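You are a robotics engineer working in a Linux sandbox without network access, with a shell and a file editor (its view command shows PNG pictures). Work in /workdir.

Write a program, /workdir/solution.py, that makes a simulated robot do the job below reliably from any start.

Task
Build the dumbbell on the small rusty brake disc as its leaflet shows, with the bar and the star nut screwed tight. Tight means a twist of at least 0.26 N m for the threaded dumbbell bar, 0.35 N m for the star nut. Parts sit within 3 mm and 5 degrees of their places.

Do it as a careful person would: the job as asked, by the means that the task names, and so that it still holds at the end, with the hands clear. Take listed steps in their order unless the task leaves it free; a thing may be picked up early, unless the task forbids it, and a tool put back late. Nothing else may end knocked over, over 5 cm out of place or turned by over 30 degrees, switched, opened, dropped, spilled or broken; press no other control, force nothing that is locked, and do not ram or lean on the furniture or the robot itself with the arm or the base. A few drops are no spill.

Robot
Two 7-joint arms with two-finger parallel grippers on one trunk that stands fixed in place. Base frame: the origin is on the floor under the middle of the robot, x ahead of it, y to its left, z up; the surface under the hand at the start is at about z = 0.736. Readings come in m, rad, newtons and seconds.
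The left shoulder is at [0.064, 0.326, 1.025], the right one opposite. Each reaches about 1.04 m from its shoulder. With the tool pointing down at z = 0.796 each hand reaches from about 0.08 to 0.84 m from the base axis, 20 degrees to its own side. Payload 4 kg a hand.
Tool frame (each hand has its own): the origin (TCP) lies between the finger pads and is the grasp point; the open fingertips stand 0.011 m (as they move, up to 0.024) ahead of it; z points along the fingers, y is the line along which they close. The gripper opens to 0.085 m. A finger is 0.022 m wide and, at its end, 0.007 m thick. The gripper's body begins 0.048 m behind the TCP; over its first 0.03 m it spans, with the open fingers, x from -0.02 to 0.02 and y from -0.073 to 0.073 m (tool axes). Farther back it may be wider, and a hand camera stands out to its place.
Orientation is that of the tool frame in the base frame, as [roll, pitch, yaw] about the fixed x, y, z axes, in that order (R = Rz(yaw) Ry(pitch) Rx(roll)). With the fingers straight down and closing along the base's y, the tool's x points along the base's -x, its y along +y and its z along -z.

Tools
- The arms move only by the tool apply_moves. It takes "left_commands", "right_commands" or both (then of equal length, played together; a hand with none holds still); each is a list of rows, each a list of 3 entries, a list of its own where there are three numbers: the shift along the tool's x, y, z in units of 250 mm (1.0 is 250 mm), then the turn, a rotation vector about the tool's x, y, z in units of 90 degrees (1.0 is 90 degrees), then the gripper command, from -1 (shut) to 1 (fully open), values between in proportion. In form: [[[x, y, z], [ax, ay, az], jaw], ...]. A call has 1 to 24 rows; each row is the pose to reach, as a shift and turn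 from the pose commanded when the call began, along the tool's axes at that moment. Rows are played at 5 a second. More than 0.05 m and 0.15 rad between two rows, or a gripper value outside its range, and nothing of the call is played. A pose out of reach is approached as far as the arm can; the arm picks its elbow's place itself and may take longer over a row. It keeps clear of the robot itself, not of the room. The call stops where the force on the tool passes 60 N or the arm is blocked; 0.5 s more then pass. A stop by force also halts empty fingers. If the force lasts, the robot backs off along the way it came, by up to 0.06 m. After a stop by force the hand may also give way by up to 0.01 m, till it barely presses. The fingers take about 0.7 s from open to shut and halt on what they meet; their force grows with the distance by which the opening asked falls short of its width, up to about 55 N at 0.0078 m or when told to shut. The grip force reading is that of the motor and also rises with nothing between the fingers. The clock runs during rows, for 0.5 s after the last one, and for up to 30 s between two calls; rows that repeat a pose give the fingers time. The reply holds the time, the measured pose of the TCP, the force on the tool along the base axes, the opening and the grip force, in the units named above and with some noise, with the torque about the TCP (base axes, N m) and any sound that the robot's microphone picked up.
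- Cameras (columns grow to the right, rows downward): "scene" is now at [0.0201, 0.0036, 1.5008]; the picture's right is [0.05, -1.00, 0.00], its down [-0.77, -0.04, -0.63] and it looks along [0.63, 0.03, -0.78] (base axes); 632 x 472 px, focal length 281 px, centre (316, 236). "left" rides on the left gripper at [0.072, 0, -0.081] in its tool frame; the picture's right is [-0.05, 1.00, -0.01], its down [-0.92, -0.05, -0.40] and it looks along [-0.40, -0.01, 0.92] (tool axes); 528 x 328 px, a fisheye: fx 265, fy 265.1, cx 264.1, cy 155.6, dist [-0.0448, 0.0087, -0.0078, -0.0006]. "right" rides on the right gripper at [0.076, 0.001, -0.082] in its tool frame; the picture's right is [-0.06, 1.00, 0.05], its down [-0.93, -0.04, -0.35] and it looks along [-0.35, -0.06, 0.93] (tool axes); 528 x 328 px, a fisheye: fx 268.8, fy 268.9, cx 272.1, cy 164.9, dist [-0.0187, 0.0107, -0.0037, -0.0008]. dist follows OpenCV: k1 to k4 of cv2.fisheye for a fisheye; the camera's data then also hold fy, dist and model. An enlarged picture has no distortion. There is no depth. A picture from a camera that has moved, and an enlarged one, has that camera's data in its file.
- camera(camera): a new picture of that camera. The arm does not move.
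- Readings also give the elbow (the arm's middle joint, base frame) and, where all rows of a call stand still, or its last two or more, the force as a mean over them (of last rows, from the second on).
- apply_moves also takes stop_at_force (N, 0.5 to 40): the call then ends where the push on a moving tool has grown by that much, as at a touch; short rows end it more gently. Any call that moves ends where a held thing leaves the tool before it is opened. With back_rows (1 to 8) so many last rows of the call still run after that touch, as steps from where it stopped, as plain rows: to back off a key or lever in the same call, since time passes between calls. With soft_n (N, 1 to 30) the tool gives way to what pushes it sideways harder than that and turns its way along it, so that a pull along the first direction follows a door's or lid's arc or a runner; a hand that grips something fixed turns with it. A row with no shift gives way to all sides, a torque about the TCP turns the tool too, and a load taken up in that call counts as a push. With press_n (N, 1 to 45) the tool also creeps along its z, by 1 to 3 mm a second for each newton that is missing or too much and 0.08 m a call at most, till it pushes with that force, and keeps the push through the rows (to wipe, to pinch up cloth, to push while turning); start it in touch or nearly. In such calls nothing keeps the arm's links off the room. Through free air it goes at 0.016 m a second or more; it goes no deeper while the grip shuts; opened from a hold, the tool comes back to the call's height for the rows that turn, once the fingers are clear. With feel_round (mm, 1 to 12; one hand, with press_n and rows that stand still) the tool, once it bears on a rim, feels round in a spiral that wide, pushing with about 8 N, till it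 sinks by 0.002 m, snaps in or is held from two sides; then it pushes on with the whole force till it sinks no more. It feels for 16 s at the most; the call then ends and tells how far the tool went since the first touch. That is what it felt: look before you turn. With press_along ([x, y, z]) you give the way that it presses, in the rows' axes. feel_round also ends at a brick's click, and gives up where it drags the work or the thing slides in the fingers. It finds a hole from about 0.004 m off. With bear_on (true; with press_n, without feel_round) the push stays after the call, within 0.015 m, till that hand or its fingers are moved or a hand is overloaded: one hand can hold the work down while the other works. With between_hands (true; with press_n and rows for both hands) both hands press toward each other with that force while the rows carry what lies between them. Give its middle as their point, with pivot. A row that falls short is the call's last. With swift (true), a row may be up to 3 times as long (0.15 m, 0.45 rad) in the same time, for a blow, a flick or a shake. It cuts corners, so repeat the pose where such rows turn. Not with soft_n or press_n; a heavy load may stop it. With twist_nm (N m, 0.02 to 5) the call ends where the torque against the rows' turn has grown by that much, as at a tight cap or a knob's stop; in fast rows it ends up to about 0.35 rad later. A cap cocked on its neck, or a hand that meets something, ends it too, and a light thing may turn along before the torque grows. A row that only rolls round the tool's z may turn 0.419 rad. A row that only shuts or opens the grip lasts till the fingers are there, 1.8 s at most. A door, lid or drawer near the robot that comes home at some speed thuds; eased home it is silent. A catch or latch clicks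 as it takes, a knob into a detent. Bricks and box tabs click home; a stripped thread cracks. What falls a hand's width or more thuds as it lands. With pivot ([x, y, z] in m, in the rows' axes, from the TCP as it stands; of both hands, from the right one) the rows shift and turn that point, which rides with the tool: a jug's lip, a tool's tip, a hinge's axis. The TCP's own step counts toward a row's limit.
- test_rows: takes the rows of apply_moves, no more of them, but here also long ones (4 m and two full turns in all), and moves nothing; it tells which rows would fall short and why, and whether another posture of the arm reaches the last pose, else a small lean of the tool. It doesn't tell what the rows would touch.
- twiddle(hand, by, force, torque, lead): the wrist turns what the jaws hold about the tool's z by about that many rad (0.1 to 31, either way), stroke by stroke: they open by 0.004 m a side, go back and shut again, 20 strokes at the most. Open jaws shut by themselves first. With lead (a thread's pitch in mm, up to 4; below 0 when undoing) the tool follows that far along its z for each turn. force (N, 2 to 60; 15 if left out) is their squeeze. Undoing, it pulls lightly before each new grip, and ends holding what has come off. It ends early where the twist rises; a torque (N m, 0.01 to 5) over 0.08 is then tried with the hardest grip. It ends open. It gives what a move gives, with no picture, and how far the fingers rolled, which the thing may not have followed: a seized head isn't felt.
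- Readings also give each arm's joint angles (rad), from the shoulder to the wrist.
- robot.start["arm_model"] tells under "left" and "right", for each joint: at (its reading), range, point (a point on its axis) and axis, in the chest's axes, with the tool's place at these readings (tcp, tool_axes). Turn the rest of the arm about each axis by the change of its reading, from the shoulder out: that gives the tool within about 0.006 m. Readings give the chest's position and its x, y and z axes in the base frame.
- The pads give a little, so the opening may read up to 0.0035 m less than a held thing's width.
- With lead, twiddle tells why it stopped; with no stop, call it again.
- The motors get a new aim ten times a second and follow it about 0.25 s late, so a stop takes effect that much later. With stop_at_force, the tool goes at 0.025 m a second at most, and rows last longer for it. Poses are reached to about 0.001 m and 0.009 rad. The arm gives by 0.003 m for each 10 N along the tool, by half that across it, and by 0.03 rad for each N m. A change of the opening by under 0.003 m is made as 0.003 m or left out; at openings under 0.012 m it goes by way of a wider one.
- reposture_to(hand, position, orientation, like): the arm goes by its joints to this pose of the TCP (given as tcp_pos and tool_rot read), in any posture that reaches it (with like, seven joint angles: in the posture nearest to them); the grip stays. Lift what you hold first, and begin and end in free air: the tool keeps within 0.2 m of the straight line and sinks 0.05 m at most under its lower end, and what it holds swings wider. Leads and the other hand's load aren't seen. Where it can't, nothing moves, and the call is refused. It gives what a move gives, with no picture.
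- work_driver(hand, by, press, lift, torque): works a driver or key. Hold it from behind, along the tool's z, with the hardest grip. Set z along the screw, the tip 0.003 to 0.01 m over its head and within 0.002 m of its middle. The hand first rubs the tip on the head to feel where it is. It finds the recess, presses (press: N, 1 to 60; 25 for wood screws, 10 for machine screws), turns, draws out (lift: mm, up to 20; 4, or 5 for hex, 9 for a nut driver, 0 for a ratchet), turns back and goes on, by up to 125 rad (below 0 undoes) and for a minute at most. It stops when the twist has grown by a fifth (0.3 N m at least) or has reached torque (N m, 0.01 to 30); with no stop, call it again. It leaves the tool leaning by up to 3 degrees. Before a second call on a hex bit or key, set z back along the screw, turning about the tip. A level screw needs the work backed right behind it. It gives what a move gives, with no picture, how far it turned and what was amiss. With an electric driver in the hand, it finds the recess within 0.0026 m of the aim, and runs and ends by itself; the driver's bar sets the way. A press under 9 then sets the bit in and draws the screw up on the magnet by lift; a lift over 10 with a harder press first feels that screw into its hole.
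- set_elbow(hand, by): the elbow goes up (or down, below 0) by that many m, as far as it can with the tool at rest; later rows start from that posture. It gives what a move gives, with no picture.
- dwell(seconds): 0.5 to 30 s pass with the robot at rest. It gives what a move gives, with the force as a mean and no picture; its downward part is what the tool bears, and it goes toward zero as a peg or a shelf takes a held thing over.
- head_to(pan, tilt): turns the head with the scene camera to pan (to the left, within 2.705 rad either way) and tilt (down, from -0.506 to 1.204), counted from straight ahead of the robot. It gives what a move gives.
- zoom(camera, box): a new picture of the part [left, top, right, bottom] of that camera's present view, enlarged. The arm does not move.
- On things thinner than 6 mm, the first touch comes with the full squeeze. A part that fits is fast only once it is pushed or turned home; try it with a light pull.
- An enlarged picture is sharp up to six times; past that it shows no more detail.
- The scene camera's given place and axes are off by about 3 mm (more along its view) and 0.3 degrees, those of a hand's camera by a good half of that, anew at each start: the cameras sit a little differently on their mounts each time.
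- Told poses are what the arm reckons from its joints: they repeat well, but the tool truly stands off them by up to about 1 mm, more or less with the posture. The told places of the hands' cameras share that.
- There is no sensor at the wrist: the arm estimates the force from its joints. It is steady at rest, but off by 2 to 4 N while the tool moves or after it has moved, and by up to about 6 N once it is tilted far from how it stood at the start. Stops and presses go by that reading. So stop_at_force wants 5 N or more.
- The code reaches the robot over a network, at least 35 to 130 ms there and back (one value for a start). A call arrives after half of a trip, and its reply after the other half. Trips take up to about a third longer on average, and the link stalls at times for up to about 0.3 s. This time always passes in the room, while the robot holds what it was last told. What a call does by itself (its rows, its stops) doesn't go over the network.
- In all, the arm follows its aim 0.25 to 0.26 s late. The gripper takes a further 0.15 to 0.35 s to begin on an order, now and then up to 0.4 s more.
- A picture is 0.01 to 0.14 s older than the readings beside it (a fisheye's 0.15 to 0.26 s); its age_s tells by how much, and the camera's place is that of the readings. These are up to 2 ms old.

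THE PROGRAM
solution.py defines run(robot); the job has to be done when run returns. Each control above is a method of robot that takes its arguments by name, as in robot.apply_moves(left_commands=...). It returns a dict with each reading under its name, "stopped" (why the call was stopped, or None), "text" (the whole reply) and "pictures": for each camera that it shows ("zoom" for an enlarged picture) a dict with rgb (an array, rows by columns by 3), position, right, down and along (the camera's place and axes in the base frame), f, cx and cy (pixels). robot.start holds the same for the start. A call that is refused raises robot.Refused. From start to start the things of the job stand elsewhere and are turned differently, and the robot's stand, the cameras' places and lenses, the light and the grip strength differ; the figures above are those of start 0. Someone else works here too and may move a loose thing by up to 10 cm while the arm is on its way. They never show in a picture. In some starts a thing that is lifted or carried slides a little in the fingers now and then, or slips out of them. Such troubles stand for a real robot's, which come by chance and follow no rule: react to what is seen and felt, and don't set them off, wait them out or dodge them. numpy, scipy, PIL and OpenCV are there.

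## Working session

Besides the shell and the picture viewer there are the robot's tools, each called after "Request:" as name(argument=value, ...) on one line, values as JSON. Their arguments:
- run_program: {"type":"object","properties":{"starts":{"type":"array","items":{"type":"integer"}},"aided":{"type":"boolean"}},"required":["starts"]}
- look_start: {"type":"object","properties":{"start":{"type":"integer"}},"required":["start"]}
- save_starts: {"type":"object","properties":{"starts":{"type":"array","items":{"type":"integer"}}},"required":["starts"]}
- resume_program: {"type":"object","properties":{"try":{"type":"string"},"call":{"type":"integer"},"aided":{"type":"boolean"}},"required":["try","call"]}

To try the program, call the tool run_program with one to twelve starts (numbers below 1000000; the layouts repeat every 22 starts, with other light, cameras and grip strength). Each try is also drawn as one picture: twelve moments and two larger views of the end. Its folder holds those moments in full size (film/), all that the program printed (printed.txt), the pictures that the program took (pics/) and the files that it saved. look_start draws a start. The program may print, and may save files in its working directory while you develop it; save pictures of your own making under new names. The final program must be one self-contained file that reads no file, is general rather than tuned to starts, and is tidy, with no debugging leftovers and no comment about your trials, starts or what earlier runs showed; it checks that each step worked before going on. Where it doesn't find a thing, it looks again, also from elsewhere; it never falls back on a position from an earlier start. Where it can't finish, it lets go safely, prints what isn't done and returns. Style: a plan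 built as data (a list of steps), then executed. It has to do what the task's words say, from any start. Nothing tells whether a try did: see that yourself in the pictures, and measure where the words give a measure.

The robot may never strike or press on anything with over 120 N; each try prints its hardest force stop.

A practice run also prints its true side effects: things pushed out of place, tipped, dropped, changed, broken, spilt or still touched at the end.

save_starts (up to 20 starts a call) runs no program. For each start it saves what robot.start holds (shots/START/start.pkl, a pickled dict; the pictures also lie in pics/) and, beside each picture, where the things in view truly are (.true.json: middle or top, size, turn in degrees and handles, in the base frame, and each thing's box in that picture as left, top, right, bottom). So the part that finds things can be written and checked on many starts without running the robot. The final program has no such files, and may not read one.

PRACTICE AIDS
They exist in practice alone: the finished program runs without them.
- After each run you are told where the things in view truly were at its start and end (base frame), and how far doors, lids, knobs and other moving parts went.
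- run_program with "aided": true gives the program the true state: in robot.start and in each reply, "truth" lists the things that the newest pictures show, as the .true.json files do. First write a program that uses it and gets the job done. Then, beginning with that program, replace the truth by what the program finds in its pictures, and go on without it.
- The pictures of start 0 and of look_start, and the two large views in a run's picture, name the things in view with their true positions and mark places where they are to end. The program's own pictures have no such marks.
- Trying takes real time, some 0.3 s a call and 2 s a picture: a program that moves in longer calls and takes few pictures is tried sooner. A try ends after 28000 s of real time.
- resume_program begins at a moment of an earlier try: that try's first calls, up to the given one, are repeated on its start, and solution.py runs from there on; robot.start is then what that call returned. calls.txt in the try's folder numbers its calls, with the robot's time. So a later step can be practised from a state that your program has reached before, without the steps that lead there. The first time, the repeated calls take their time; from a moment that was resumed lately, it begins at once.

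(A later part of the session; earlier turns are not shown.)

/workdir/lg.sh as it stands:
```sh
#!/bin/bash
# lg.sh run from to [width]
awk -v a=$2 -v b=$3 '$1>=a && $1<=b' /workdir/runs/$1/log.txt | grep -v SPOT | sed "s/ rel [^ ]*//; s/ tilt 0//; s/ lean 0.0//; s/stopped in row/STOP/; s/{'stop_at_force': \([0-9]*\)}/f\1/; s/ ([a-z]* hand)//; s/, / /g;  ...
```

```bash
cd /workdir && cat src/e_build.py
```

```text
class Builder:
    """Carries out the steps of the plan and checks each of them."""

    def __init__(self, robot):
        self.robot = robot
        readings = dict(robot.start)
        self.hands = {name: Hand(robot, name, readings) for name in SIDE}
        self.head = View(robot.start["pictures"]["scene"])
        self.head_error = np.zeros(3)
        self.base = None       # the rusty disc
        self.stack = []        # kind and height of each part on it
        self.loose = []
        self.clutter = 0.0     # heights of the other things on the bench
        self.first_clutter = 0.0
        self.last_seen = {}    # for each kind, the colours of the last view with all its parts, and these
        self.barred = []       # things that were mistaken for parts
        self.failed = []       # jobs whose grasp did not work
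        self.upset = {}        # for each kind of which one part may lie anyhow, the others

    def on_axis(self, kind, height):
        bar = 0 if kind in ("hub", "bar", "bar tip") else BAR_TOP - height
        return Part(kind, self.base.at(height), self.base.unit, bar=bar)

    def built(self):
        return [self.base] + [self.on_axis(kind, z) for kind, z in self.stack]

    def waiting(self):
        return [step["part"] for step in PLAN if step["do"] == "fit"][len(self.stack):]

    def lying(self, kind):
        return [part for part in self.loose if part.kind == kind]

    def missing(self, kind):
        return len(self.lying(kind)) < self.waiting().count(kind)

    def landmark(self):
        """The part of the dumbbell that the head sees best."""
        tops = [part for part in self.built() if part.kind == "grey disc"]
        return tops[0] if tops else replace(self.base, kind="rim")

    def planner(self):
        arms = {name: hand.arm for name, hand in self.hands.items()}
        return Planner(arms, self.built(), [p for p in self.loose if not p.fallen], self.clutter, self.failed)

    # Looking

    def overview(self):
        """The bench as the head sees it, from two enlarged halves."""
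        corners = self.head.pixels(lattice([0.27, 0.97], [-0.56, 0.56], [BENCH_GUESS]).reshape(-1, 3))
        top = self.head.pixels(np.array([0.82, 0.1, BENCH_GUESS + 0.3]))
        low, high = np.minimum(corners.min(0), top), corners.max(0)
        half = (high - low) / (3.9, 2)
        halves = [enlarge(self.robot, "scene", self.head, centre, half) for centre in (low + half, high - half)]
        return View(stitch(halves), self.head_error)

    def head_look(self, point, radius):
        half = radius / self.head.pixel_size(point)
        picture = enlarge(self.robot, "scene", self.head, self.head.pixels(point), (1.33 * half, half))
        return View(picture, self.head_error)

    def from_head(self, part):
        return fit(self.head_look(part.at(30), 0.12), part, 0.012)

    def views_from_above(self):
        """Views of the bench from each hand's camera, high over it."""
        for x in (0.58, 0.42):
            for hand in self.hands.values():
                hand.rest("upright")
                rest = hand.pose
                hand.grip(0.085)
                hand.settle((np.array([x, 0.18 * SIDE[hand.name], rest[0][2] - 0.03]), tool(0, 0.35)))
                picture = self.robot.camera(camera=hand.name)["pictures"][hand.name]
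                view = View(picture, hand.axes @ hand.camera_error, (*hand.pose, hand.opening))
                hand.travel([rest])
                yield view

    def views_of(self, point, radius):
        """Two enlarged views of what lies within radius of a point, from a hand's camera high over it."""
        hand = self.hands[nearer_hand(point)]
        hand.rest("upright")
        hand.grip(0.085)
        rest, views = hand.pose, []
        for aside in (0.11, -0.11):
            x, y = np.clip(point[0] - 0.1, 0.36, 0.56), np.clip(abs(point[1]), 0.06, 0.4) + aside
            hand.settle((np.array([x, y * SIDE[hand.name], rest[0][2] - 0.03]), tool(0, 0.35)))
            views.append(hand.look(point, radius))
        hand.travel([rest])
        return views

    def spot(self, bench, likely):
        """Updates where the loose parts lie; those that this view cannot show keep their places."""
        view, waiting, found = bench.view, self.waiting(), []
        for kind in (k for k in SHAPES if k in waiting):
            known, barred = self.built() + found, [p for p in self.barred if p.kind == kind]
            hidden = view.covered(known, 20).astype("f4")
            seen = bench.find(kind, waiting.count(kind), known, likely.get(kind), barred)
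            seen = [oriented([view], p) for p in seen if p.match > 0.2]
            kept = [p for p in self.lying(kind) if not p.near(seen, 0.02)
                    and (view.hand or View.sample([hidden], view.pixels(p.foot[None]))[0][0])]
            found += sorted(seen + kept, key=lambda p: -p.match)[:waiting.count(kind)]
        blocks = [Part("block", p.at(-BAR_FOOT_IN_BLOCK), p.unit) for p in found if p.kind == "bar" and not p.fallen]
        self.loose = found + (blocks or self.lying("block"))

    def survey(self):
        """Sees where everything lies now; gives the bench and, for each kind, where it is likely to be."""
        for hand in self.hands.values():
            hand.park()
        view = self.overview()
        mark = self.landmark()
        seen = fit(view, mark, 0.015)
        if seen.match < 0.35:
            around = lattice(*[np.arange(-0.1, 0.11, 0.05)] * 2, [0]).reshape(-1, 3)
            seen = max((fit(view, replace(mark, foot=mark.foot + a), 0.03) for a in around), key=lambda p: p.match)
            if seen.match < 0.25:
                raise Trouble("the dumbbell is not to be seen")
        self.base = replace(self.base, foot=self.base.foot + seen.foot - mark.foot)
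        bench = Bench(view, self.base.foot[2], self.base.unit, self.base)
        likely = {}
        for kind in self.last_seen.keys() & self.waiting():
            then, parts = self.last_seen[kind]
            mask = bench.changes(then) | view.covered(parts + self.built(), 5)
            likely[kind] = maximum_filter(bench.layer(mask, 8), 9) > 0.9
        self.spot(bench, likely)
        self.clutter = bench.clutter(self.built(), self.loose, self.first_clutter)
        self.last_seen.update({kind: (bench.colours, self.lying(kind)) for kind in self.waiting()
                               if not (self.missing(kind) or kind in self.upset)})
        return bench, likely

    def search(self, kind):
        """The loose parts of a kind. Looks closer at one that has fallen or was not
        to be had, and from elsewhere for one that is missing."""
        bench, likely = self.survey()
        doubted = [p for p in self.lying(kind) if p.near([job.part for job in self.failed], 0.03)
                   or not p.near(self.upset.get(kind, [p]), 0.01)]
        others = [p for p in self.loose if p not in doubted]
        mask = bench.view.covered(doubted, 40) & (bench.bare < 0.15)
        if (doubted or self.missing(kind)) and kind in self.last_seen:
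            mask |= bench.changes(self.last_seen[kind][0])
        mask &= ~bench.view.covered([p for p in self.built() + others if p.shape.radius < 50], 3)
        poses = []
        for cells in [*map(bench.behind, doubted), *bench.patches(mask, kind)]:
            poses += [p for p in self.examine(kind, cells)
                      if p.match > 0.23 and not p.near(self.built() + others, 0.02)]
            if any(p.match > 0.45 for p in poses):
                break
        if poses:
            part = max(poses, key=lambda p: p.match - 0.06 * sum(p.near([job.part], 0.008) for job in self.failed))
            self.loose = others + [part]
            if not part.fallen:
                self.upset.pop(kind, None)
        else:
            self.barred += [p for p in doubted if p.match < 0.35]
            self.loose = [p for p in self.loose if p not in self.barred]
        for view in [] if self.lying(kind) else self.views_from_above():
            self.spot(Bench(view, self.base.foot[2], self.base.unit, self.base), likely)
            if self.lying(kind):
                break
        if not self.lying(kind):
            raise Trouble(f"the {kind} is not to be seen")
        self.clutter = bench.clutter(self.built(), self.loose, self.first_clutter)
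        return self.lying(kind)

    def examine(self, kind, cells):
        """The likeliest poses of a part, lying any way, that the head sees in front of these cells."""
        rays = (self.head.eye - cells) / (self.head.eye - cells)[:, 2:]
        top = self.landmark()
        shelf = top.foot[2] - self.base.foot[2]
        on_top = np.linalg.norm((cells + rays * (shelf + 0.03)).mean(0) - top.at(30)) < 85 * top.unit
        middles = np.vstack([cells + rays * height for height in on_top * shelf + np.arange(0.004, 0.065, 0.006)])
        guess = Part(kind, middles.mean(0), top.unit, fallen=True)
        radius = 0.5 * np.ptp(middles, axis=0).max() + (guess.shape.radius + 0.15 * guess.shape.height) * top.unit
        for part in fit_any_way(self.views_of(guess.foot, radius), guess, middles, self.base.foot[2]):
            in_block = kind == "bar" and part.foot[2] > self.base.at(BAR_FOOT_IN_BLOCK / 2)[2]
            ground = self.base.at(in_block * BAR_FOOT_IN_BLOCK)[2]
            if part.turn[2, 2] > 0.993 and part.foot[2] < ground + 0.006:
                foot = np.append(part.at(10)[:2], ground)
                part = replace(part, foot=foot, turn=leaning(part.turn[:, 2]).T @ part.turn, fallen=False)
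            yield part

    def sight(self, hand, part, reach, depth=0.0):
        """Measures a part closely with a hand's camera."""
        radius, height = part.shape.circles[0]
        radius = max(radius, min(part.shape.radius, 45)) + 10 * (part.kind == "grip")
        for _ in range(2):
            view = hand.look(part.at(height), radius * part.unit + reach)
            seen = fit(view, part, reach, depth)
            if seen.match > 0.24:
                return oriented([view], seen)
        raise Trouble(f"the {part.kind} is not where it was expected")

    def sight_axis(self, hand):
        """Where this hand has to go to be over the dumbbell's axis, at the bench's height."""
        kind, height = self.stack[-1] if self.stack else ("hub", 0)
        if kind not in ("hub", "grey disc", "washer", "star nut"):
            kind, height = "bar tip", self.stack[0][1]
        return self.sight(hand, self.on_axis(kind, height), 0.008).at(-height)

    # Finding the rusty disc

    def find(self, step):
        """Looks at the rusty disc and touches it, to gauge the kit, the bench and the cameras."""
        for hand in self.hands.values():
            hand.rest("upright")
            hand.grip(0.085)
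            hand.calibrate()
        disc = find_rusty_disc(self.overview())
        disc = disc or next(filter(None, map(find_rusty_disc, self.views_from_above())), None)
        if disc is None:
            raise Trouble("the rusty disc is not to be seen")
        hand = self.hands[nearer_hand(disc.foot)]
        rest, over = hand.pose, disc.foot + [-0.09, 0.02 * SIDE[hand.name], 0.37]
        hand.travel([(np.append(min(over[0], 0.56), over[1:]), tool(0, 0.25))])
        view = hand.look(disc.foot, 0.12)
        hand.travel([rest])
        from_head = View(self.head_look(disc.foot, 0.13).picture)
        disc = fit(view, disc, 0.024, 0.024)
        if min(disc.match, fit(from_head, disc, 0.024).match) < 0.35:
            raise Trouble("the rusty disc is not where it was")
        self.gauge(disc, view.eye, from_head, BENCH_GUESS + 30 * disc.unit)
        self.survey()
        name, way = self.planner().steadying()
        mark = self.from_head(self.base)
        with self.steadied(name, way) as rim_height:
            pass
        self.check_unmoved(mark)
        self.gauge(disc, view.eye, from_head, rim_height)
        self.survey()
        self.first_clutter = self.clutter

    def gauge(self, disc, eye, from_head, rim_height):
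        """The disc as a hand saw it from eye gets its true distance and size by the height of its rim."""
        gain = (eye[2] - rim_height) / (eye[2] - disc.at(30)[2])
        self.base = replace(disc, foot=eye + gain * (disc.foot - eye), unit=gain * disc.unit)
        self.head_error = self.base.foot - fit(from_head, self.base, 0.024).foot
        self.loose, self.last_seen = [], {}

    def draw_near(self, step):
        """Slides the rusty disc toward the robot if it lies too far away to screw from above."""
        if not self.planner().reaches_top():
            try:
                self.nudge(*self.planner().nudging(self.base))
            finally:
                self.survey()
            if not self.planner().reaches_top():
                raise Trouble(f"the {step['part']} still lies too far away")

    def note_holes(self, step):
        """Notes how the rusty disc's bolt holes lie; the grey disc's are to come over them."""
        self.survey()
        views = self.views_of(self.base.at(30), 0.11)
        rim = fit(views[0], self.landmark(), 0.008)
        if rim.match < 0.24:
            raise Trouble("the rusty disc is not where it was")
        self.base = replace(self.base, turn=oriented(views, replace(rim, kind=step["part"])).turn)

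    @contextmanager
    def steadied(self, name, way):
        """Keeps a hand's shut fingers pressing on the rusty disc's rim; gives the rim's height."""
        hand = self.hands[name]
        hand.rest("slanted")
        hand.grip(0)
        try:
            hand.travel(way[1:])
            hand.play(hand.rows_to([hand.pose] * 12), press_n=25, bear_on=True,
                      press_along=(-UP @ hand.axes).tolist())
            height = (hand.place + hand.axes @ SHUT_CORNER)[2]
            if hand.reading("ft_force")[2] < 12 or abs(height - self.base.at(30)[2]) > 0.017:
                raise Trouble("the steadying hand missed the rusty disc's rim")
            yield height
        finally:
            hand.travel([raised(hand.pose, 0.02)])
            hand.withdraw(way[-2::-1])

    def check_unmoved(self, mark):
        view = self.head_look(mark.at(30), 0.12)
        if fit(view, mark, 0.003).match < max(0.2, 0.7 * fit(view, mark, 0.02).match):
            raise Trouble("the rusty disc has been moved")

    # Putting a part on

    def fit(self, step):
        kind, height = step["part"], step["rests_at"]
        try:
            self.bring(kind, height)
        except Trouble:
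            # A part that leaves the fingers on the bar may have slid home by itself.
            bench = self.survey()[0]
            if not (self.missing(kind) and bench.shows(self.on_axis(kind, height))):
                raise
        self.stack.append((kind, height))

    def prepare(self, kind, height):
        """The job for a part of this kind. One that cannot be had as it lies
        is first set up on a free spot, or at least pushed clear."""
        for _ in range(4):
            parts, planner = sorted(self.search(kind), key=lambda p: not p.fallen), self.planner()
            job = None if parts[0].fallen and kind != "bar" else planner.job(parts, height)
            if job:
                return job
            job = None if kind == "bar" else planner.setting_up(parts[0])
            self.upset[kind] = parts[1:]
            if job:
                self.set_up(job)
            else:
                self.nudge(*planner.nudging(parts[0]))
        raise Trouble(f"the {kind} does not come to lie so that a hand can take it")

    def nudge(self, name, posture, way):
        hand, (rest, *approach, start, end, above) = self.hands[name], way
        hand.rest(posture)
        hand.grip(0)
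        try:
            hand.travel(approach)
            hand.feel(start)
            if hand.away_from(start) < 0.006:
                hand.feel(end, force=16)
        finally:
            hand.withdraw([raised_to(hand.pose, above[0][2]), rest])

    def set_up(self, job):
        hand = self.hands[job.hand]
        hand.rest(job.posture)
        hand.grip(job.opening)
        way_out = job.fetch[::-1] + job.leave[-1:]
        try:
            hand.travel(job.fetch)
            with self.carrying(hand, job):
                hand.feel(raised(job.carry[-1], -0.03))
            way_out = job.leave
        finally:
            hand.withdraw(onward(way_out, hand.place))

    def bring(self, kind, height):
        job = self.prepare(kind, height)
        hand = self.hands[job.hand]
        hand.rest(job.posture)
        hand.grip(0.085 if kind == "bar" else job.opening)
        mark = self.from_head(self.landmark())
        way_out = job.leave[-1:]
        try:
            hand.travel(job.enter)
            way_out = job.enter[:1] + way_out
            axis = self.sight_axis(hand)
            hand.grip(job.opening)
            hand.travel(job.fetch)
            way_out = job.fetch[::-1] + way_out
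            with self.carrying(hand, job) as (part, grasp):
                self.check_unmoved(mark)
                self.lower(hand, part, grasp, axis, height)
            way_out = job.leave
            seated = replace(self.on_axis(kind, height), foot=axis + height * part.unit * UP)
            part = self.sight(hand, seated, 0.004, 0.0 if kind == "bar" else 0.012)
            if abs(part.foot[2] - seated.foot[2]) > 0.006:
                raise Trouble(f"the {kind} does not sit at its height")
        finally:
            hand.withdraw(onward(way_out, hand.place))

    @staticmethod
    def holds(hand, part):
        return abs(hand.opening - 2 * part.shape.held_by[0] * part.unit + 0.001) < 0.004

    def pick_up(self, hand, job):
        """Looks at the part from just above and grips it; gives the part and the tool's pose."""
        part, grasp, kind, heading = job.part, job.grasp, job.part.kind, job.heading
        self.loose = [p for p in self.loose if not p.near([part], 1e-6)]
        self.failed.append(job)
        if not part.fallen:
            top = replace(part, kind="bar tip" if kind == "bar" else kind)
            part = replace(self.sight(hand, top, 0.014), kind=kind)
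            if kind == "star nut":
                heading += wrap(heading_of(part.turn[:, 1]) - heading, LOBE)
            grasp = grasp_pose(part, heading, job.tilt)
        hand.settle(raised_to(grasp, hand.place[2]))
        if hand.feel(grasp) and hand.place[2] > grasp[0][2] + 0.0015:
            if not part.fallen or hand.place[2] > grasp[0][2] + 0.007:
                raise Trouble(f"the fingers met something beside the {kind}")
            grasp = raised(hand.pose, 0.001)
        hand.settle(grasp)
        hand.grip(0)
        if not self.holds(hand, part):
            hand.grip(job.opening)
            raise Trouble(f"the fingers did not close on the {kind}")
        self.failed.pop()
        across = hand.axes[:, 1]
        return replace(part, foot=part.foot - across * (across @ (part.foot - hand.place))), hand.pose

    @contextmanager
    def carrying(self, hand, job):
        """Picks the job's part up, holds it over its target and lets go in the end.
        After trouble, a part that is still held is first set down where it came from."""
        part, grasp = self.pick_up(hand, job)
        try:
            hand.travel(job.carry, step=0.03)
            yield part, grasp
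        except (Trouble, self.robot.Refused):
            self.upset[part.kind] = self.lying(part.kind)
            hand.play(hand.rows_to([hand.pose] * 3))
            if hand.opening > part.shape.held_by[0] * part.unit:
                with suppress(Trouble):
                    hand.withdraw(onward(job.carry[::-1], hand.place))
                    hand.settle(raised_to(grasp, hand.place[2]))
                hand.feel(raised(hand.pose, grasp[0][2] - 0.001 - hand.place[2]))
            raise
        finally:
            hand.grip(job.opening)

    @staticmethod
    def carried(part, then, now):
        """A held part after the tool went from one pose to another."""
        turn = now[1] @ then[1].T
        return replace(part, foot=now[0] + turn @ (part.foot - then[0]), turn=turn @ part.turn)

    def in_hand(self, hand, part):
        """Measures how the held part lies in the fingers now."""
        if not self.holds(hand, part):
            raise Trouble(f"the {part.kind} has slipped in the fingers")
        bar = part.kind == "bar"
        view = hand.look(part.at(part.shape.circles[0][1]), 0.08 if bar else 0.045)
        level = fit(view, part, 0.009, 0.0 if bar else 0.012)
        tipped = fit(view, level, 0.004, 0.0 if bar else 0.006, lean=hand.axes[:, 1])
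        best = tipped if tipped.match > level.match + 0.04 else level
        return oriented([view], best) if best.match > 0.18 else part

    def lower(self, hand, part, grasp, axis, height):
        """Lines the held part up with the axis and lowers it until it rests at its height."""
        mouth = (HUB_TOP if part.kind == "bar" else BAR_TOP) * part.unit
        seat = height * part.unit

        def probe(aside):
            """How high the part's foot gets stopped when it is lowered this far off the axis."""
            turn = rotation(np.cross(part.turn[:, 2], UP))
            if part.kind == "grey disc":
                holes_apart = heading_of(self.base.turn[:, 0]) - heading_of(part.turn[:, 0])
                turn = rotation(wrap(holes_apart + DRAG, np.pi / 2) * UP) @ turn
            lowest = axis + aside + turn @ (grasp[0] - part.foot), turn @ grasp[1]
            hand.settle(raised(lowest, mouth + 0.02))
            hand.feel(raised(lowest, seat - 0.005))
            return self.carried(part, grasp, hand.pose).foot[2] - axis[2]

        for number, aside in enumerate(np.vstack([np.zeros((2, 3)), ring(0.002, 0, 4), ring(0.004, 0, 6)])):
            part, grasp = self.in_hand(hand, self.carried(part, grasp, hand.pose)), hand.pose
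            reached = probe(aside)
            if reached < seat + 0.003:
                return
            hand.travel([raised(hand.pose, mouth + 0.02 - reached)], step=0.015)
            if part.kind == "bar" and number == 0:
                # The fingers hide how far the bar has slid down; a touch on the hub's face tells.
                reached = probe(np.cross(UP, hand.axes[:, 1]) * 13 * part.unit)
                part = replace(part, foot=part.foot + (mouth - reached) * UP)
                hand.travel([raised(hand.pose, 0.02)])
        raise Trouble(f"the {part.kind} does not go on")

    # Screwing

    def screw(self, step):
        """One hand steadies the rusty disc while the other screws the top part down."""
        kind, height, torque = step["part"], step["rests_at"], step["torque"]
        self.survey()
        name, way = self.planner().steadying()
        hand = next(h for h in self.hands.values() if h.name != name)
        hand.rest("upright")
        with self.steadied(name, way):
            twist = self.screw_from_above(hand, height, torque)
        self.stack[-1] = kind, height
        if kind == "bar" and twist < torque + SURE:
            twist = self.wrench(height, torque)
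        if twist < torque + SURE:
            raise Trouble(f"the {kind} does not get tight")

    def screw_from_above(self, hand, seat, torque):
        """Screws the top part down to its seat; gives the twist that it has held."""
        kind, height = self.stack[-1]
        top = self.on_axis("bar tip" if kind == "bar" else kind, height)
        rest, axes = hand.pose, tool(heading_of(self.base.foot - hand.arm.points[1]), 0)
        lookout = top.at(top.shape.height) + 0.05 * UP - 0.06 * axes[:, 0], axes
        opening = 2 * SHAPES[kind].held_by[0] * top.unit + 0.016
        hand.grip(opening)
        try:
            hand.travel([lookout])
            top = self.sight(hand, top, 0.008, 0.014)
            left = max((top.foot[2] - self.base.foot[2]) / top.unit - seat, 0)
            twist = self.wind(hand, replace(top, kind=kind), left / THREAD_PITCH * 2 * np.pi, torque)
            hand.withdraw([(top.at(top.shape.height) + 0.025 * UP, hand.axes), lookout])
            home = replace(self.on_axis(top.kind, seat), foot=top.at(-left))
            if self.sight(hand, home, 0.009, 0.014).foot[2] > home.foot[2] + 0.003:
                raise Trouble(f"the {kind} has not gone all the way down")
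            return twist
        finally:
            hand.grip(opening)
            hand.withdraw([raised(lookout, -0.02), rest])

    def wind(self, hand, part, expected, torque):
        """Turns the part clockwise, stroke by stroke, until it stops; gives the twist that it held."""
        nut = part.kind == "star nut"
        opening, width, idles = hand.opening, 2 * part.shape.held_by[0] * part.unit, [hand.twist()]
        grasp = part.at(4 if nut else 212) + fingertip(width) * UP, tool(heading_of(hand.axes[:, 0]), 0)
        hand.settle((part.at(part.shape.height) + 0.025 * UP, grasp[1]))
        if hand.feel(grasp):
            raise Trouble(f"the fingers met something beside the {part.kind}")
        hand.settle(grasp)
        back = 2.0 + nut * wrap(heading_of(part.turn[:, 1]) - heading_of(hand.axes[:, 0]) - 2.0, LOBE)
        turned, rolled, twists = 0.0, 0.0, []
        for _ in range(int(expected / STROKE) + 6):
            rolled += hand.roll(-back, 0.4)[0]
            idles.append(hand.twist())
            hand.grip(0)
            idles.append(hand.twist())
            if not self.holds(hand, part):
                raise Trouble(f"the fingers did not close on the {part.kind}")
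            angle, twist = self.stroke(hand, expected - 3.5 - turned, np.mean(idles), torque)
            hand.grip(opening)
            idles.append(hand.twist())
            turned, rolled = turned + angle, rolled + angle
            back = max(round((rolled + 2.0) / LOBE), 1) * LOBE
            twists += [twist] * (twist is not None)
            if len(twists) > nut or max(twists, default=0.0) > torque + SURE:
                break
        hand.roll(-rolled, 0.4)
        return max(twists, default=0.0)

    def stroke(self, hand, free, idle, torque):
        """Turns the held part by one stroke, fast for the angle that it is sure to run free.
        Gives the angle and, if the part has come to its stop, the twist that it held."""
        lead = THREAD_PITCH * self.base.unit / (2 * np.pi)
        turned, twist = 0.0, None
        for _ in range(8):
            ahead, left = free - turned, STROKE - turned
            angle, step, limit = (min(left, ahead), 0.28, 0.5) if ahead > 0.3 else (min(left, 2.1), 0.11, 0.22)
            went, stopped = hand.roll(angle, step, sink=angle * lead, twist_nm=limit)
            turned += went
            if stopped or hand.twist() - idle > 0.17:
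                went, twist = self.tighten(hand, hand.place, idle, torque, min(0.8, STROKE + 0.5 - turned))
                turned += went
            if turned > STROKE - 0.05 or twist is not None:
                break
        return turned, twist

    def wrench(self, height, torque):
        """Tightens the bar by its flange, where weak fingers have more leverage than on its shaft."""
        self.survey()
        flange = self.on_axis("flange", height)
        name, way, steadying = self.planner().wrenching(flange)
        hand, opening = self.hands[name], 2 * flange.shape.radius * flange.unit + 0.014
        hand.rest("slanted")
        hand.grip(opening)
        with self.steadied(*steadying):
            try:
                hand.travel(way[1:2])
                axis = self.sight_axis(hand)
                way[1:] = [(place + axis - self.base.foot, axes) for place, axes in way[1:]]
                hand.travel(way[1:-1], step=0.025)
                hand.feel(way[-1])
                idles = []
                for _ in range(4):
                    hand.swing(0.0, axis)
                    idles.append(hand.twist())
                hand.grip(0)
                if not self.holds(hand, flange):
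                    raise Trouble("the fingers did not close on the bar's flange")
                return self.tighten(hand, axis, np.mean(idles), torque, SWING)[1] or 0.0
            finally:
                hand.grip(opening)
                hand.withdraw(way[1::-1])

    @staticmethod
    def tighten(hand, axis, idle, torque, most):
        """Turns on in small steps, feeling the twist at rest. Gives the angle and the
        twist that was held, which is None if the part still runs freely."""
        step, twists, means = 0.05, [], []
        while len(twists) * step < most and max(means[:-3], default=0.0) < torque + SURE:
            hand.swing(step, axis)
            twists.append(hand.twist() - idle)
            means.append(sum(twists[-3:]) / 3)
            if len(twists) > 1 and min(twists[-2:]) > 2 * torque:
                return len(twists) * step, min(twists[-2:])
            if len(twists) > 2 and max(means[-5:]) < 0.11:
                return len(twists) * step, None
        return len(twists) * step, max(means)


def run(robot):
    builder = Builder(robot)
    for number, step in enumerate(PLAN):
        for _ in range(ATTEMPTS[step["do"]]):
            try:
                getattr(builder, step["do"])(step)
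                break
            except (Trouble, robot.Refused) as trouble:
                print(f"{step['do']} {step['part']}: {trouble}")
        else:
            print("Not done:", ", ".join(f"{s['do']} {s['part']}" for s in PLAN[number:]))
            return
    print("The dumbbell is built, with the bar and the star nut tight.")
```

```bash
cd /workdir && ./lg.sh 025_start114 60 260 150 | head -150
```

```text
60 mv l 125.4 8 [0.5382 0.3041 1.1288] -0.892 F [-0.9 1.7 0.4] Mz -0.12 w 0.0364 0.1 
61 mv l 127.0 5 [0.5306 0.3896 1.15] -0.798 F [-0.4 1.1 1.2] Mz -0.15 w 0.0364 0.0 
63 FIT survey head rim m 0.58 moved [-0.2 0.5 0.0] err [-0.6 -0.1 -1.1] yaw -62.0
65 mv r 141.7 8 [0.5252 -0.1051 1.0648] 1.29 F [-2.1 -0.3 -1.5] Mz -0.31 w 0.0 49.5 
66 mv r 143.5 6 [0.5233 -0.1029 0.8414] 1.279 F [-2.1 -0.1 -2.6] Mz -0.18 w 0.0 49.2 
67 mv r 144.9 4 [0.5439 -0.0385 0.8129] 1.297 F [-2.4 -0.4 -2.2] Mz -0.32 w 0.0 49.6 
68 mv r 148.1 12 {'press_n': 25 'bear_on': True} [0.5445 -0.0385 0.7916] 1.314 F [-6.5 -6.2 24.7] Mz -0.17 w 0.0 49.4 
69 mv l 149.1 2 [0.4194 0.3899 1.1503] 0.0 F [-0.1 -0.3 0.5] Mz 0.13 w 0.0364 0.1 
70 mv l 151.2 7 [0.4931 0.1402 1.0701] -0.41 F [-0.4 0.0 0.3] Mz -0.1 w 0.0364 0.2 
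71 mv l 152.7 4 [0.5153 0.0705 1.047] -0.529 F [-0.9 1.1 2.5] Mz -0.07 w 0.0364 0.1 
72 FIT sight hand bar tip m 0.52 moved [0.6 2.1 -0.8] err [-0.1 -0.0 -2.1] yaw -79.0
73 mv l 154.5 4 [0.5665 0.0425 1.0207] -0.529 F [-1.6 0.8 0.5] Mz 0.09 w 0.0364 0.1 
74 mv l 157.1 2 f10 [0.5666 0.0422 0.9736] -0.529 F [-0.6 0.1 0.3] Mz 0.06 w 0.0364 0.0 
75 mv l 159.8 6 [0.5683 0.0431 0.974] 1.475 F [-1.3 0.7 1.6] Mz -0.09 w 0.0364 0.1 
76 mv l 161.5 2 [0.5677 0.0432 0.9732] 1.475 F [-3.9 1.7 1.9] Mz -0.03 w 0.0184 61.6 
77 mv l 165.6 15 {'twist_nm': 0.5} [0.5673 0.0428 0.9718] -2.723 F [-4.4 -0.8 2.0] Mz 0.15 w 0.0184 61.1 
78 mv l 166.8 3 [0.5673 0.0429 0.9718] -2.771 F [-3.0 -1.0 1.8] Mz 0.09 w 0.0184 61.5 
79 mv l 168.1 3 [0.5673 0.043 0.9718] -2.824 F [-2.9 -1.8 1.5] Mz 0.13 w 0.0184 61.3 
80 mv l 169.3 3 [0.5673 0.043 0.9718] -2.873 F [-2.3 -2.1 0.4] Mz 0.19 w 0.0184 61.4 
81 mv l 170.6 3 [0.5673 0.0431 0.9718] -2.922 F [-2.6 -1.8 0.4] Mz 0.12 w 0.0184 61.5 
82 mv l 171.8 3 [0.5672 0.0432 0.9718] -2.97 F [-2.8 -1.1 0.2] Mz 0.07 w 0.0184 61.3 
83 mv l 173.1 3 [0.5672 0.0432 0.9717] -3.021 F [-3.1 -1.2 -0.2] Mz 0.04 w 0.0184 61.9 
84 mv l 174.3 3 [0.5672 0.0433 0.9717] -3.07 F [-2.6 -1.1 0.1] Mz 0.08 w 0.0184 61.9 
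85 mv l 175.5 3 [0.5672 0.0437 0.9717] -3.119 F [-3.6 -1.6 0.2] Mz 0.09 w 0.0184 62.0 
86 mv l 176.8 3 [0.5672 0.0437 0.9717] 3.115 F [-4.3 -1.4 0.1] Mz -0.01 w 0.0184 61.9 
87 mv l 178.0 3 [0.5673 0.0438 0.9717] 3.065 F [-4.3 -1.7 0.3] Mz 0.09 w 0.0184 62.0 
87 TIGHTEN 0.4907888634619022 idle -0.06 angle 0.50 twist 0.21 grip 62.0
88 mv l 180.2 2 [0.5677 0.042 0.9722] 3.065 F [-1.8 -0.5 -0.4] Mz 0.04 w 0.0367 0.1 
89 mv l 182.8 7 [0.5677 0.0417 0.9719] -0.517 F [0.1 0.5 0.7] Mz 0.1 w 0.0367 0.0 
89 WOUND bar
90 mv l 184.0 3 [0.5665 0.0419 1.0207] -0.522 F [-1.1 0.0 1.4] Mz 0.03 w 0.0367 0.1 
91 mv l 185.4 4 [0.5149 0.0701 1.0463] -0.522 F [0.2 1.0 0.5] Mz -0.06 w 0.0367 0.1 
92 FIT sight hand bar tip m 0.56 moved [1.5 1.8 3.2] err [-0.5 0.8 -2.3] yaw 11.0
93 mv l 187.4 2 [0.5144 0.0701 1.0464] -0.529 F [0.0 0.8 0.9] Mz -0.05 w 0.0336 0.1 
94 mv l 190.4 8 [0.4412 0.3178 1.1237] -0.12 F [0.1 0.8 1.5] Mz 0.02 w 0.0336 0.1 
95 mv l 192.6 4 [0.4185 0.3902 1.151] 0.005 F [-0.5 0.8 0.1] Mz -0.07 w 0.0336 0.0 
96 mv r 194.6 3 [0.544 -0.0369 0.7959] 1.299 F [-2.9 -0.6 -1.8] Mz -0.47 w 0.0 49.6 
97 mv r 197.0 8 [0.5253 -0.1041 0.9892] 1.283 F [-2.5 -0.2 -1.5] Mz -0.47 w 0.0 49.5 
98 mv r 200.0 8 [0.5279 -0.318 1.1276] 0.917 F [-1.4 0.6 -2.8] Mz -0.29 w 0.0 50.0 
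99 mv r 201.4 4 [0.53 -0.3895 1.1502] 0.801 F [-0.8 0.7 -2.0] Mz -0.28 w 0.0 50.2 
99 PRINT screw bar: the bar has not gone all the way down
101 FIT survey head rim m 0.56 moved [3.2 3.4 0.0] err [1.5 0.2 -1.1] yaw -62.0
103 mv r 211.3 8 [0.5283 -0.1017 1.0651] 1.284 F [-2.2 -0.6 -2.1] Mz -0.31 w 0.0 49.7 
104 mv r 213.9 6 [0.5289 -0.0985 0.8413] 1.295 F [-2.3 -1.1 -1.5] Mz -0.17 w 0.0 50.0 
105 mv r 215.4 4 [0.5467 -0.0345 0.8136] 1.286 F [-3.2 -1.3 -2.2] Mz -0.43 w 0.0 49.4 
106 mv r 218.4 12 {'press_n': 25 'bear_on': True} [0.5478 -0.0336 0.7914] 1.302 F [-5.9 -5.7 24.7] Mz -0.01 w 0.0 49.5 
107 mv l 221.2 7 [0.4945 0.1447 1.0684] -0.405 F [-1.6 0.0 0.4] Mz 0.03 w 0.0336 0.1 
108 mv l 223.4 4 [0.5175 0.0721 1.0471] -0.518 F [-1.3 0.3 0.3] Mz 0.06 w 0.0336 0.0 
109 FIT sight hand bar tip m 0.55 moved [-0.6 1.5 -2.4] err [-0.1 -0.3 -2.7] yaw 12.0
110 mv l 225.3 4 [0.5691 0.0445 1.0184] -0.52 F [-2.3 0.2 0.2] Mz 0.2 w 0.0336 0.1 
111 mv l 227.8 2 f10 [0.5686 0.0448 0.9722] -0.518 F [-1.0 -0.4 -0.3] Mz 0.11 w 0.0336 0.0 
112 mv l 229.9 6 [0.5682 0.0439 0.9721] 1.487 F [-0.2 0.0 -0.3] Mz -0.02 w 0.0336 0.1 
113 mv l 231.5 2 [0.5691 0.0449 0.9726] 1.484 F [0.7 -0.1 0.0] Mz -0.1 w 0.0184 61.5 
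114 mv l 236.6 15 {'twist_nm': 0.5} [0.5692 0.0447 0.9712] -2.709 F [-0.4 0.2 1.8] Mz -0.01 w 0.0184 61.6 
115 mv l 238.0 2 [0.5686 0.0446 0.9702] -2.709 F [-1.6 0.1 0.7] Mz -0.13 w 0.0336 0.0 
116 mv l 242.4 11 [0.5688 0.0444 0.9706] 1.48 F [-0.9 0.1 0.6] Mz -0.01 w 0.0336 0.0 
117 mv l 244.2 2 [0.5691 0.0445 0.9702] 1.48 F [1.1 -0.5 0.8] Mz -0.11 w 0.0187 61.9 
118 mv l 246.8 6 {'twist_nm': 0.5} [0.5688 0.0447 0.9695] 0.065 F [-1.4 0.6 0.5] Mz -0.09 w 0.0187 61.7 
119 mv l 248.4 20 {'twist_nm': 0.22} [0.5688 0.0449 0.9694] -0.269 F [-0.9 0.4 0.4] Mz 0.04 w 0.0187 61.7 STOP 4: the torque grew by the amount asked;
120 mv l 249.9 3 [0.5688 0.045 0.9694] -0.314 F [-1.6 1.0 0.6] Mz -0.03 w 0.0187 61.6 
121 mv l 251.1 3 [0.5687 0.045 0.9694] -0.368 F [0.9 0.7 0.5] Mz 0.08 w 0.0187 62.3 
122 mv l 252.3 3 [0.5687 0.045 0.9694] -0.417 F [1.7 -0.4 1.5] Mz -0.04 w 0.0187 61.4 
122 TIGHTEN 0.8 idle -0.05 angle 0.15 twist 0.00 grip 61.4
123 mv l 258.7 20 {'twist_nm': 0.22} [0.5691 0.0455 0.9691] -1.869 F [2.2 -0.3 0.8] Mz 0.19 w 0.0187 61.7 STOP 15: the torque grew by the amount asked
124 mv l 259.9 3 [0.5691 0.0455 0.9691] -1.914 F [2.0 -0.1 0.3] Mz 0.16 w 0.0187 61.5 
125 mv l 261.2 3 [0.5692 0.0455 0.9691] -1.968 F [2.3 0.0 0.6] Mz 0.14 w 0.0187 61.9 
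126 mv l 262.4 3 [0.5692 0.0455 0.9691] -2.018 F [2.6 0.1 0.4] Mz 0.17 w 0.0187 61.9 
127 mv l 263.7 3 [0.5692 0.0455 0.9691] -2.065 F [2.5 0.4 -0.2] Mz 0.14 w 0.0187 62.0 
128 mv l 264.9 3 [0.5692 0.0455 0.9691] -2.115 F [1.9 0.6 0.7] Mz 0.15 w 0.0187 61.7 
129 mv l 266.1 3 [0.5693 0.0455 0.9691] -2.164 F [2.0 0.0 0.0] Mz 0.18 w 0.0187 61.5 
130 mv l 267.4 3 [0.5693 0.0454 0.969] -2.213 F [1.3 -0.5 0.2] Mz 0.09 w 0.0187 61.8 
131 mv l 268.6 3 [0.5693 0.0454 0.969] -2.266 F [1.8 -0.1 0.7] Mz -0.04 w 0.0187 62.1 
132 mv l 269.8 3 [0.5693 0.0454 0.969] -2.313 F [1.4 0.6 1.0] Mz -0.01 w 0.0187 61.6 
133 mv l 271.1 3 [0.5694 0.0454 0.969] -2.36 F [1.1 0.4 0.2] Mz 0.17 w 0.0187 61.3 
134 mv l 272.3 3 [0.5694 0.0454 0.969] -2.412 F [1.0 0.9 0.5] Mz 0.06 w 0.0187 61.9 
135 mv l 273.5 3 [0.5694 0.0453 0.969] -2.463 F [1.6 0.6 0.0] Mz 0.2 w 0.0187 61.3 
136 mv l 274.8 3 [0.5694 0.0453 0.969] -2.513 F [2.2 0.4 0.6] Mz 0.04 w 0.0187 62.0 
137 mv l 276.0 3 [0.5694 0.0453 0.9689] -2.564 F [2.3 0.9 -0.4] Mz 0.19 w 0.0187 61.3 
138 mv l 277.3 3 [0.5694 0.0453 0.9689] -2.613 F [1.6 0.4 0.6] Mz 0.23 w 0.0187 61.4 
139 mv l 278.5 3 [0.5694 0.0452 0.9689] -2.665 F [2.4 -0.5 0.5] Mz 0.2 w 0.0187 61.4 
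139 TIGHTEN 0.8 idle -0.05 angle 0.80 twist 0.26 grip 61.4
140 mv l 280.1 2 [0.5689 0.0451 0.9693] -2.665 F [0.0 0.0 0.9] Mz -0.01 w 0.034 0.0 
141 mv l 282.4 6 [0.5687 0.0453 0.9693] -0.509 F [-1.6 -0.3 1.9] Mz 0.04 w 0.034 0.2 
141 WOUND bar
142 mv l 283.6 3 [0.5695 0.0449 1.0192] -0.515 F [-0.3 0.3 0.1] Mz -0.04 w 0.034 0.2 
143 mv l 285.1 4 [0.5173 0.0727 1.0461] -0.522 F [-0.6 0.0 0.3] Mz 0.28 w 0.034 0.1 
144 FIT sight hand bar tip m 0.52 moved [-0.5 0.5 0.7] err [-0.6 0.2 -1.8] yaw -106.0
145 mv l 286.8 2 [0.5171 0.0726 1.0458] -0.52 F [-1.0 0.0 1.0] Mz 0.06 w 0.034 0.0 
146 mv l 289.8 8 [0.4423 0.3188 1.1226] -0.115 F [-0.9 0.6 0.6] Mz 0.26 w 0.034 0.1 
147 mv l 291.2 4 [0.4202 0.3901 1.1509] 0.004 F [-0.4 0.0 0.4] Mz 0.02 w 0.034 0.0 
148 mv r 292.5 3 [0.5464 -0.0335 0.7955] 1.286 F [-1.7 -0.4 -2.5] Mz -0.29 w 0.0 49.3 
149 mv r 295.5 8 [0.5284 -0.1 0.9888] 1.286 F [-3.0 -0.4 -1.8] Mz -0.39 w 0.0 49.9 
150 mv r 297.7 8 [0.5295 -0.3186 1.1291] 0.93 F [-1.7 0.4 -1.2] Mz -0.33 w 0.0 49.7 
151 mv r 299.1 4 [0.5303 -0.3895 1.1497] 0.801 F [-2.1 0.8 -2.1] Mz -0.45 w 0.0 50.2 
153 FIT survey head rim m 0.56 moved [0.1 1.1 0.0] err [0.6 -0.7 -1.1] yaw -62.0
154 mv r 303.1 2 [0.5302 -0.3893 1.1497] 0.801 F [-2.1 0.9 -2.0] Mz -0.45 w 0.0703 0.0 
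156 mv l 319.1 2 [0.5302 0.3897 1.1499] -0.801 F [-0.2 1.5 0.9] Mz 0.06 w 0.0 49.7 
157 mv l 322.0 8 [0.4574 0.1411 1.0268] -1.164 F [-1.6 1.2 1.3] Mz 0.32 w 0.0 49.9 
158 mv l 323.7 5 [0.4587 0.1415 0.8412] -1.164 F [-0.8 1.7 1.1] Mz 0.09 w 0.0 50.0 
159 mv l 325.9 4 [0.5104 0.0987 0.8135] -1.175 F [-0.8 2.0 1.9] Mz -0.03 w 0.0 49.8 
160 mv l 328.9 12 {'press_n': 25 'bear_on': True} [0.5106 0.0988 0.7921] -1.188 F [-6.0 6.3 25.4] Mz 0.18 w 0.0 49.6 
161 mv r 331.9 8 [0.5568 -0.0797 1.0879] 1.087 F [-2.6 0.0 -1.7] Mz -0.29 w 0.0703 0.1 
162 mv r 334.3 5 [0.5664 0.0386 1.0625] 1.185 F [-2.3 -0.4 -1.7] Mz -0.43 w 0.0703 0.0 
163 FIT sight hand bar tip m 0.54 moved [0.7 -0.3 0.0] err [1.4 -0.9 -2.5] yaw -106.0
164 mv r 337.1 8 [0.5682 0.037 0.9] 1.196 F [-2.0 -0.8 -1.4] Mz -0.16 w 0.0703 0.0 
165 mv r 339.0 6 [0.5675 0.0373 0.8052] 1.189 F [-1.5 0.0 -2.0] Mz -0.16 w 0.0703 0.0 
166 mv r 340.9 1 f10 [0.5674 0.0369 0.7757] 1.189 F [-2.7 -0.1 -1.8] Mz -0.31 w 0.0703 0.2 
167 mv r 342.2 3 [0.5674 0.037 0.7759] 1.188 F [-2.1 -0.6 -1.4] Mz -0.25 w 0.0703 0.1 
168 mv r 343.5 3 [0.5673 0.037 0.7758] 1.188 F [-2.1 -0.6 -1.4] Mz -0.27 w 0.0703 0.1 
169 mv r 344.7 3 [0.5673 0.037 0.7758] 1.188 F [-2.1 -0.6 -1.4] Mz -0.26 w 0.0703 0.1 
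170 mv r 346.0 3 [0.5673 0.037 0.7758] 1.188 F [-2.1 -0.5 -1.5] Mz -0.27 w 0.0703 0.0 
171 mv r 348.1 2 [0.5666 0.0371 0.7762] 1.19 F [-5.1 -0.8 1.8] Mz -0.41 w 0.0559 61.3 
172 mv r 349.4 3 [0.5664 0.0372 0.7762] 1.14 F [-3.8 -0.5 0.5] Mz -0.12 w 0.0559 61.1 
173 mv r 350.6 3 [0.5661 0.0373 0.7762] 1.087 F [-3.4 0.2 -0.2] Mz -0.15 w 0.0559 60.9 
174 mv r 351.8 3 [0.5657 0.0371 0.7763] 1.039 F [-3.3 0.5 1.5] Mz -0.1 w 0.0559 60.9 
175 mv r 353.1 3 [0.5655 0.0372 0.7763] 0.986 F [-3.1 1.5 0.7] Mz -0.37 w 0.0559 61.0 
176 mv r 354.3 3 [0.5652 0.0374 0.7763] 0.939 F [-2.7 -1.3 2.2] Mz -0.07 w 0.0559 61.3 
177 mv r 355.5 3 [0.5649 0.0377 0.7763] 0.888 F [-4.3 0.6 1.3] Mz -0.45 w 0.0559 61.0 
178 mv r 356.8 3 [0.5646 0.0379 0.7762] 0.834 F [-1.5 -1.6 1.5] Mz -0.24 w 0.0559 61.6 
179 mv r 358.0 3 [0.5644 0.0382 0.7762] 0.784 F [0.1 -0.7 0.1] Mz -0.31 w 0.0559 61.1 
179 TIGHTEN 0.6 idle -0.26 angle 0.40 twist 0.00 grip 61.1
180 mv r 359.5 2 [0.5643 0.0388 0.7754] 0.784 F [-1.6 -0.1 -1.6] Mz -0.19 w 0.0701 0.1 
181 mv r 362.5 8 [0.5644 0.0387 1.0638] 0.784 F [-0.5 0.3 -1.9] Mz -0.23 w 0.0701 0.0 
182 mv r 364.8 8 [0.5541 -0.1179 1.0953] 1.052 F [-1.3 0.1 -1.6] Mz -0.07 w 0.0701 0.0 
183 mv r 367.2 5 [0.5377 -0.3116 1.1348] 0.864 F [-2.0 -0.1 -1.1] Mz -0.27 w 0.0701 0.1 
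184 mv r 368.6 4 [0.5309 -0.3902 1.1496] 0.804 F [-1.8 0.7 -1.6] Mz -0.31 w 0.0701 0.1 
185 mv l 369.9 3 [0.5109 0.0992 0.7992] -1.175 F [-1.4 1.8 -0.9] Mz 0.09 w 0.0 49.6 
186 mv l 372.1 8 [0.4588 0.1413 0.9904] -1.171 F [-2.0 1.1 -0.1] Mz 0.19 w 0.0 49.5 
187 mv l 374.1 7 [0.51 0.3192 1.1238] -0.899 F [-1.4 0.5 0.4] Mz 0.02 w 0.0 49.8 
188 mv l 375.6 4 [0.53 0.3898 1.1497] -0.799 F [-0.9 2.4 1.4] Mz -0.11 w 0.0 49.6 
188 PRINT screw bar: the bar does not get tight
190 FIT survey head rim m 0.57 moved [0.3 -0.6 0.0] err [-0.1 -0.3 -1.1] yaw -62.0
193 mv r 401.0 2 [0.5297 -0.3903 1.1495] 0.799 F [-1.1 0.8 -2.3] Mz -0.43 w 0.0 42.1 
194 mv r 404.0 8 [0.5288 -0.1001 1.0637] 1.279 F [-2.2 -0.1 -1.5] Mz -0.34 w 0.0 42.7 
195 mv r 406.6 6 [0.5297 -0.0986 0.8418] 1.302 F [-2.8 -0.4 -1.6] Mz -0.29 w 0.0 42.5 
196 mv r 408.0 4 [0.5476 -0.0349 0.8134] 1.281 F [-2.5 -0.6 -0.7] Mz -0.43 w 0.0 42.3 
197 mv r 411.1 12 {'press_n': 25 'bear_on': True} [0.5483 -0.0341 0.7913] 1.297 F [-6.3 -5.8 24.5] Mz -0.11 w 0.0 43.0 
198 mv l 412.7 2 [0.4197 0.3899 1.1503] 0.004 F [-0.1 0.2 -0.6] Mz -0.02 w 0.0348 0.0 
199 mv l 415.5 7 [0.4956 0.1443 1.0661] -0.405 F [-1.2 0.0 0.6] Mz -0.01 w 0.0348 0.0 
200 mv l 417.7 4 [0.5172 0.0725 1.042] -0.52 F [-0.4 1.9 1.1] Mz 0.17 w 0.0348 0.0 
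201 FIT sight hand bar tip m 0.52 moved [0.9 1.7 0.7] err [-0.2 -0.6 -1.7] yaw -129.0
202 mv l 419.6 4 [0.5709 0.0451 1.0162] -0.52 F [-0.1 0.7 0.9] Mz -0.05 w 0.0348 0.0 
203 mv l 422.1 2 f10 [0.5706 0.0457 0.9702] -0.52 F [-1.0 0.1 0.5] Mz 0.07 w 0.0348 0.0 
204 mv l 424.1 6 [0.5701 0.0448 0.9706] 1.48 F [-1.4 -0.1 -0.1] Mz 0.03 w 0.0348 0.0 
205 mv l 425.9 2 [0.571 0.0464 0.9705] 1.48 F [-2.2 0.3 0.7] Mz 0.05 w 0.0184 61.8 
206 mv l 431.4 20 {'twist_nm': 0.22} [0.5716 0.0454 0.9699] -0.62 F [2.6 -0.2 2.1] Mz 0.02 w 0.0184 61.8 
207 mv l 434.7 19 {'twist_nm': 0.22} [0.5713 0.0454 0.9697] -1.361 F [2.4 1.9 1.4] Mz -0.01 w 0.0184 61.5 STOP 8: the torque grew by the amount asked;
208 mv l 435.9 3 [0.5712 0.0454 0.9697] -1.407 F [2.4 1.0 0.7] Mz 0.24 w 0.0184 61.7 
209 mv l 437.1 3 [0.5712 0.0453 0.9696] -1.454 F [2.3 1.0 1.7] Mz 0.12 w 0.0184 61.9 
210 mv l 438.4 3 [0.5713 0.0453 0.9696] -1.503 F [-1.1 1.1 1.6] Mz 0.0 w 0.0184 61.5 
```

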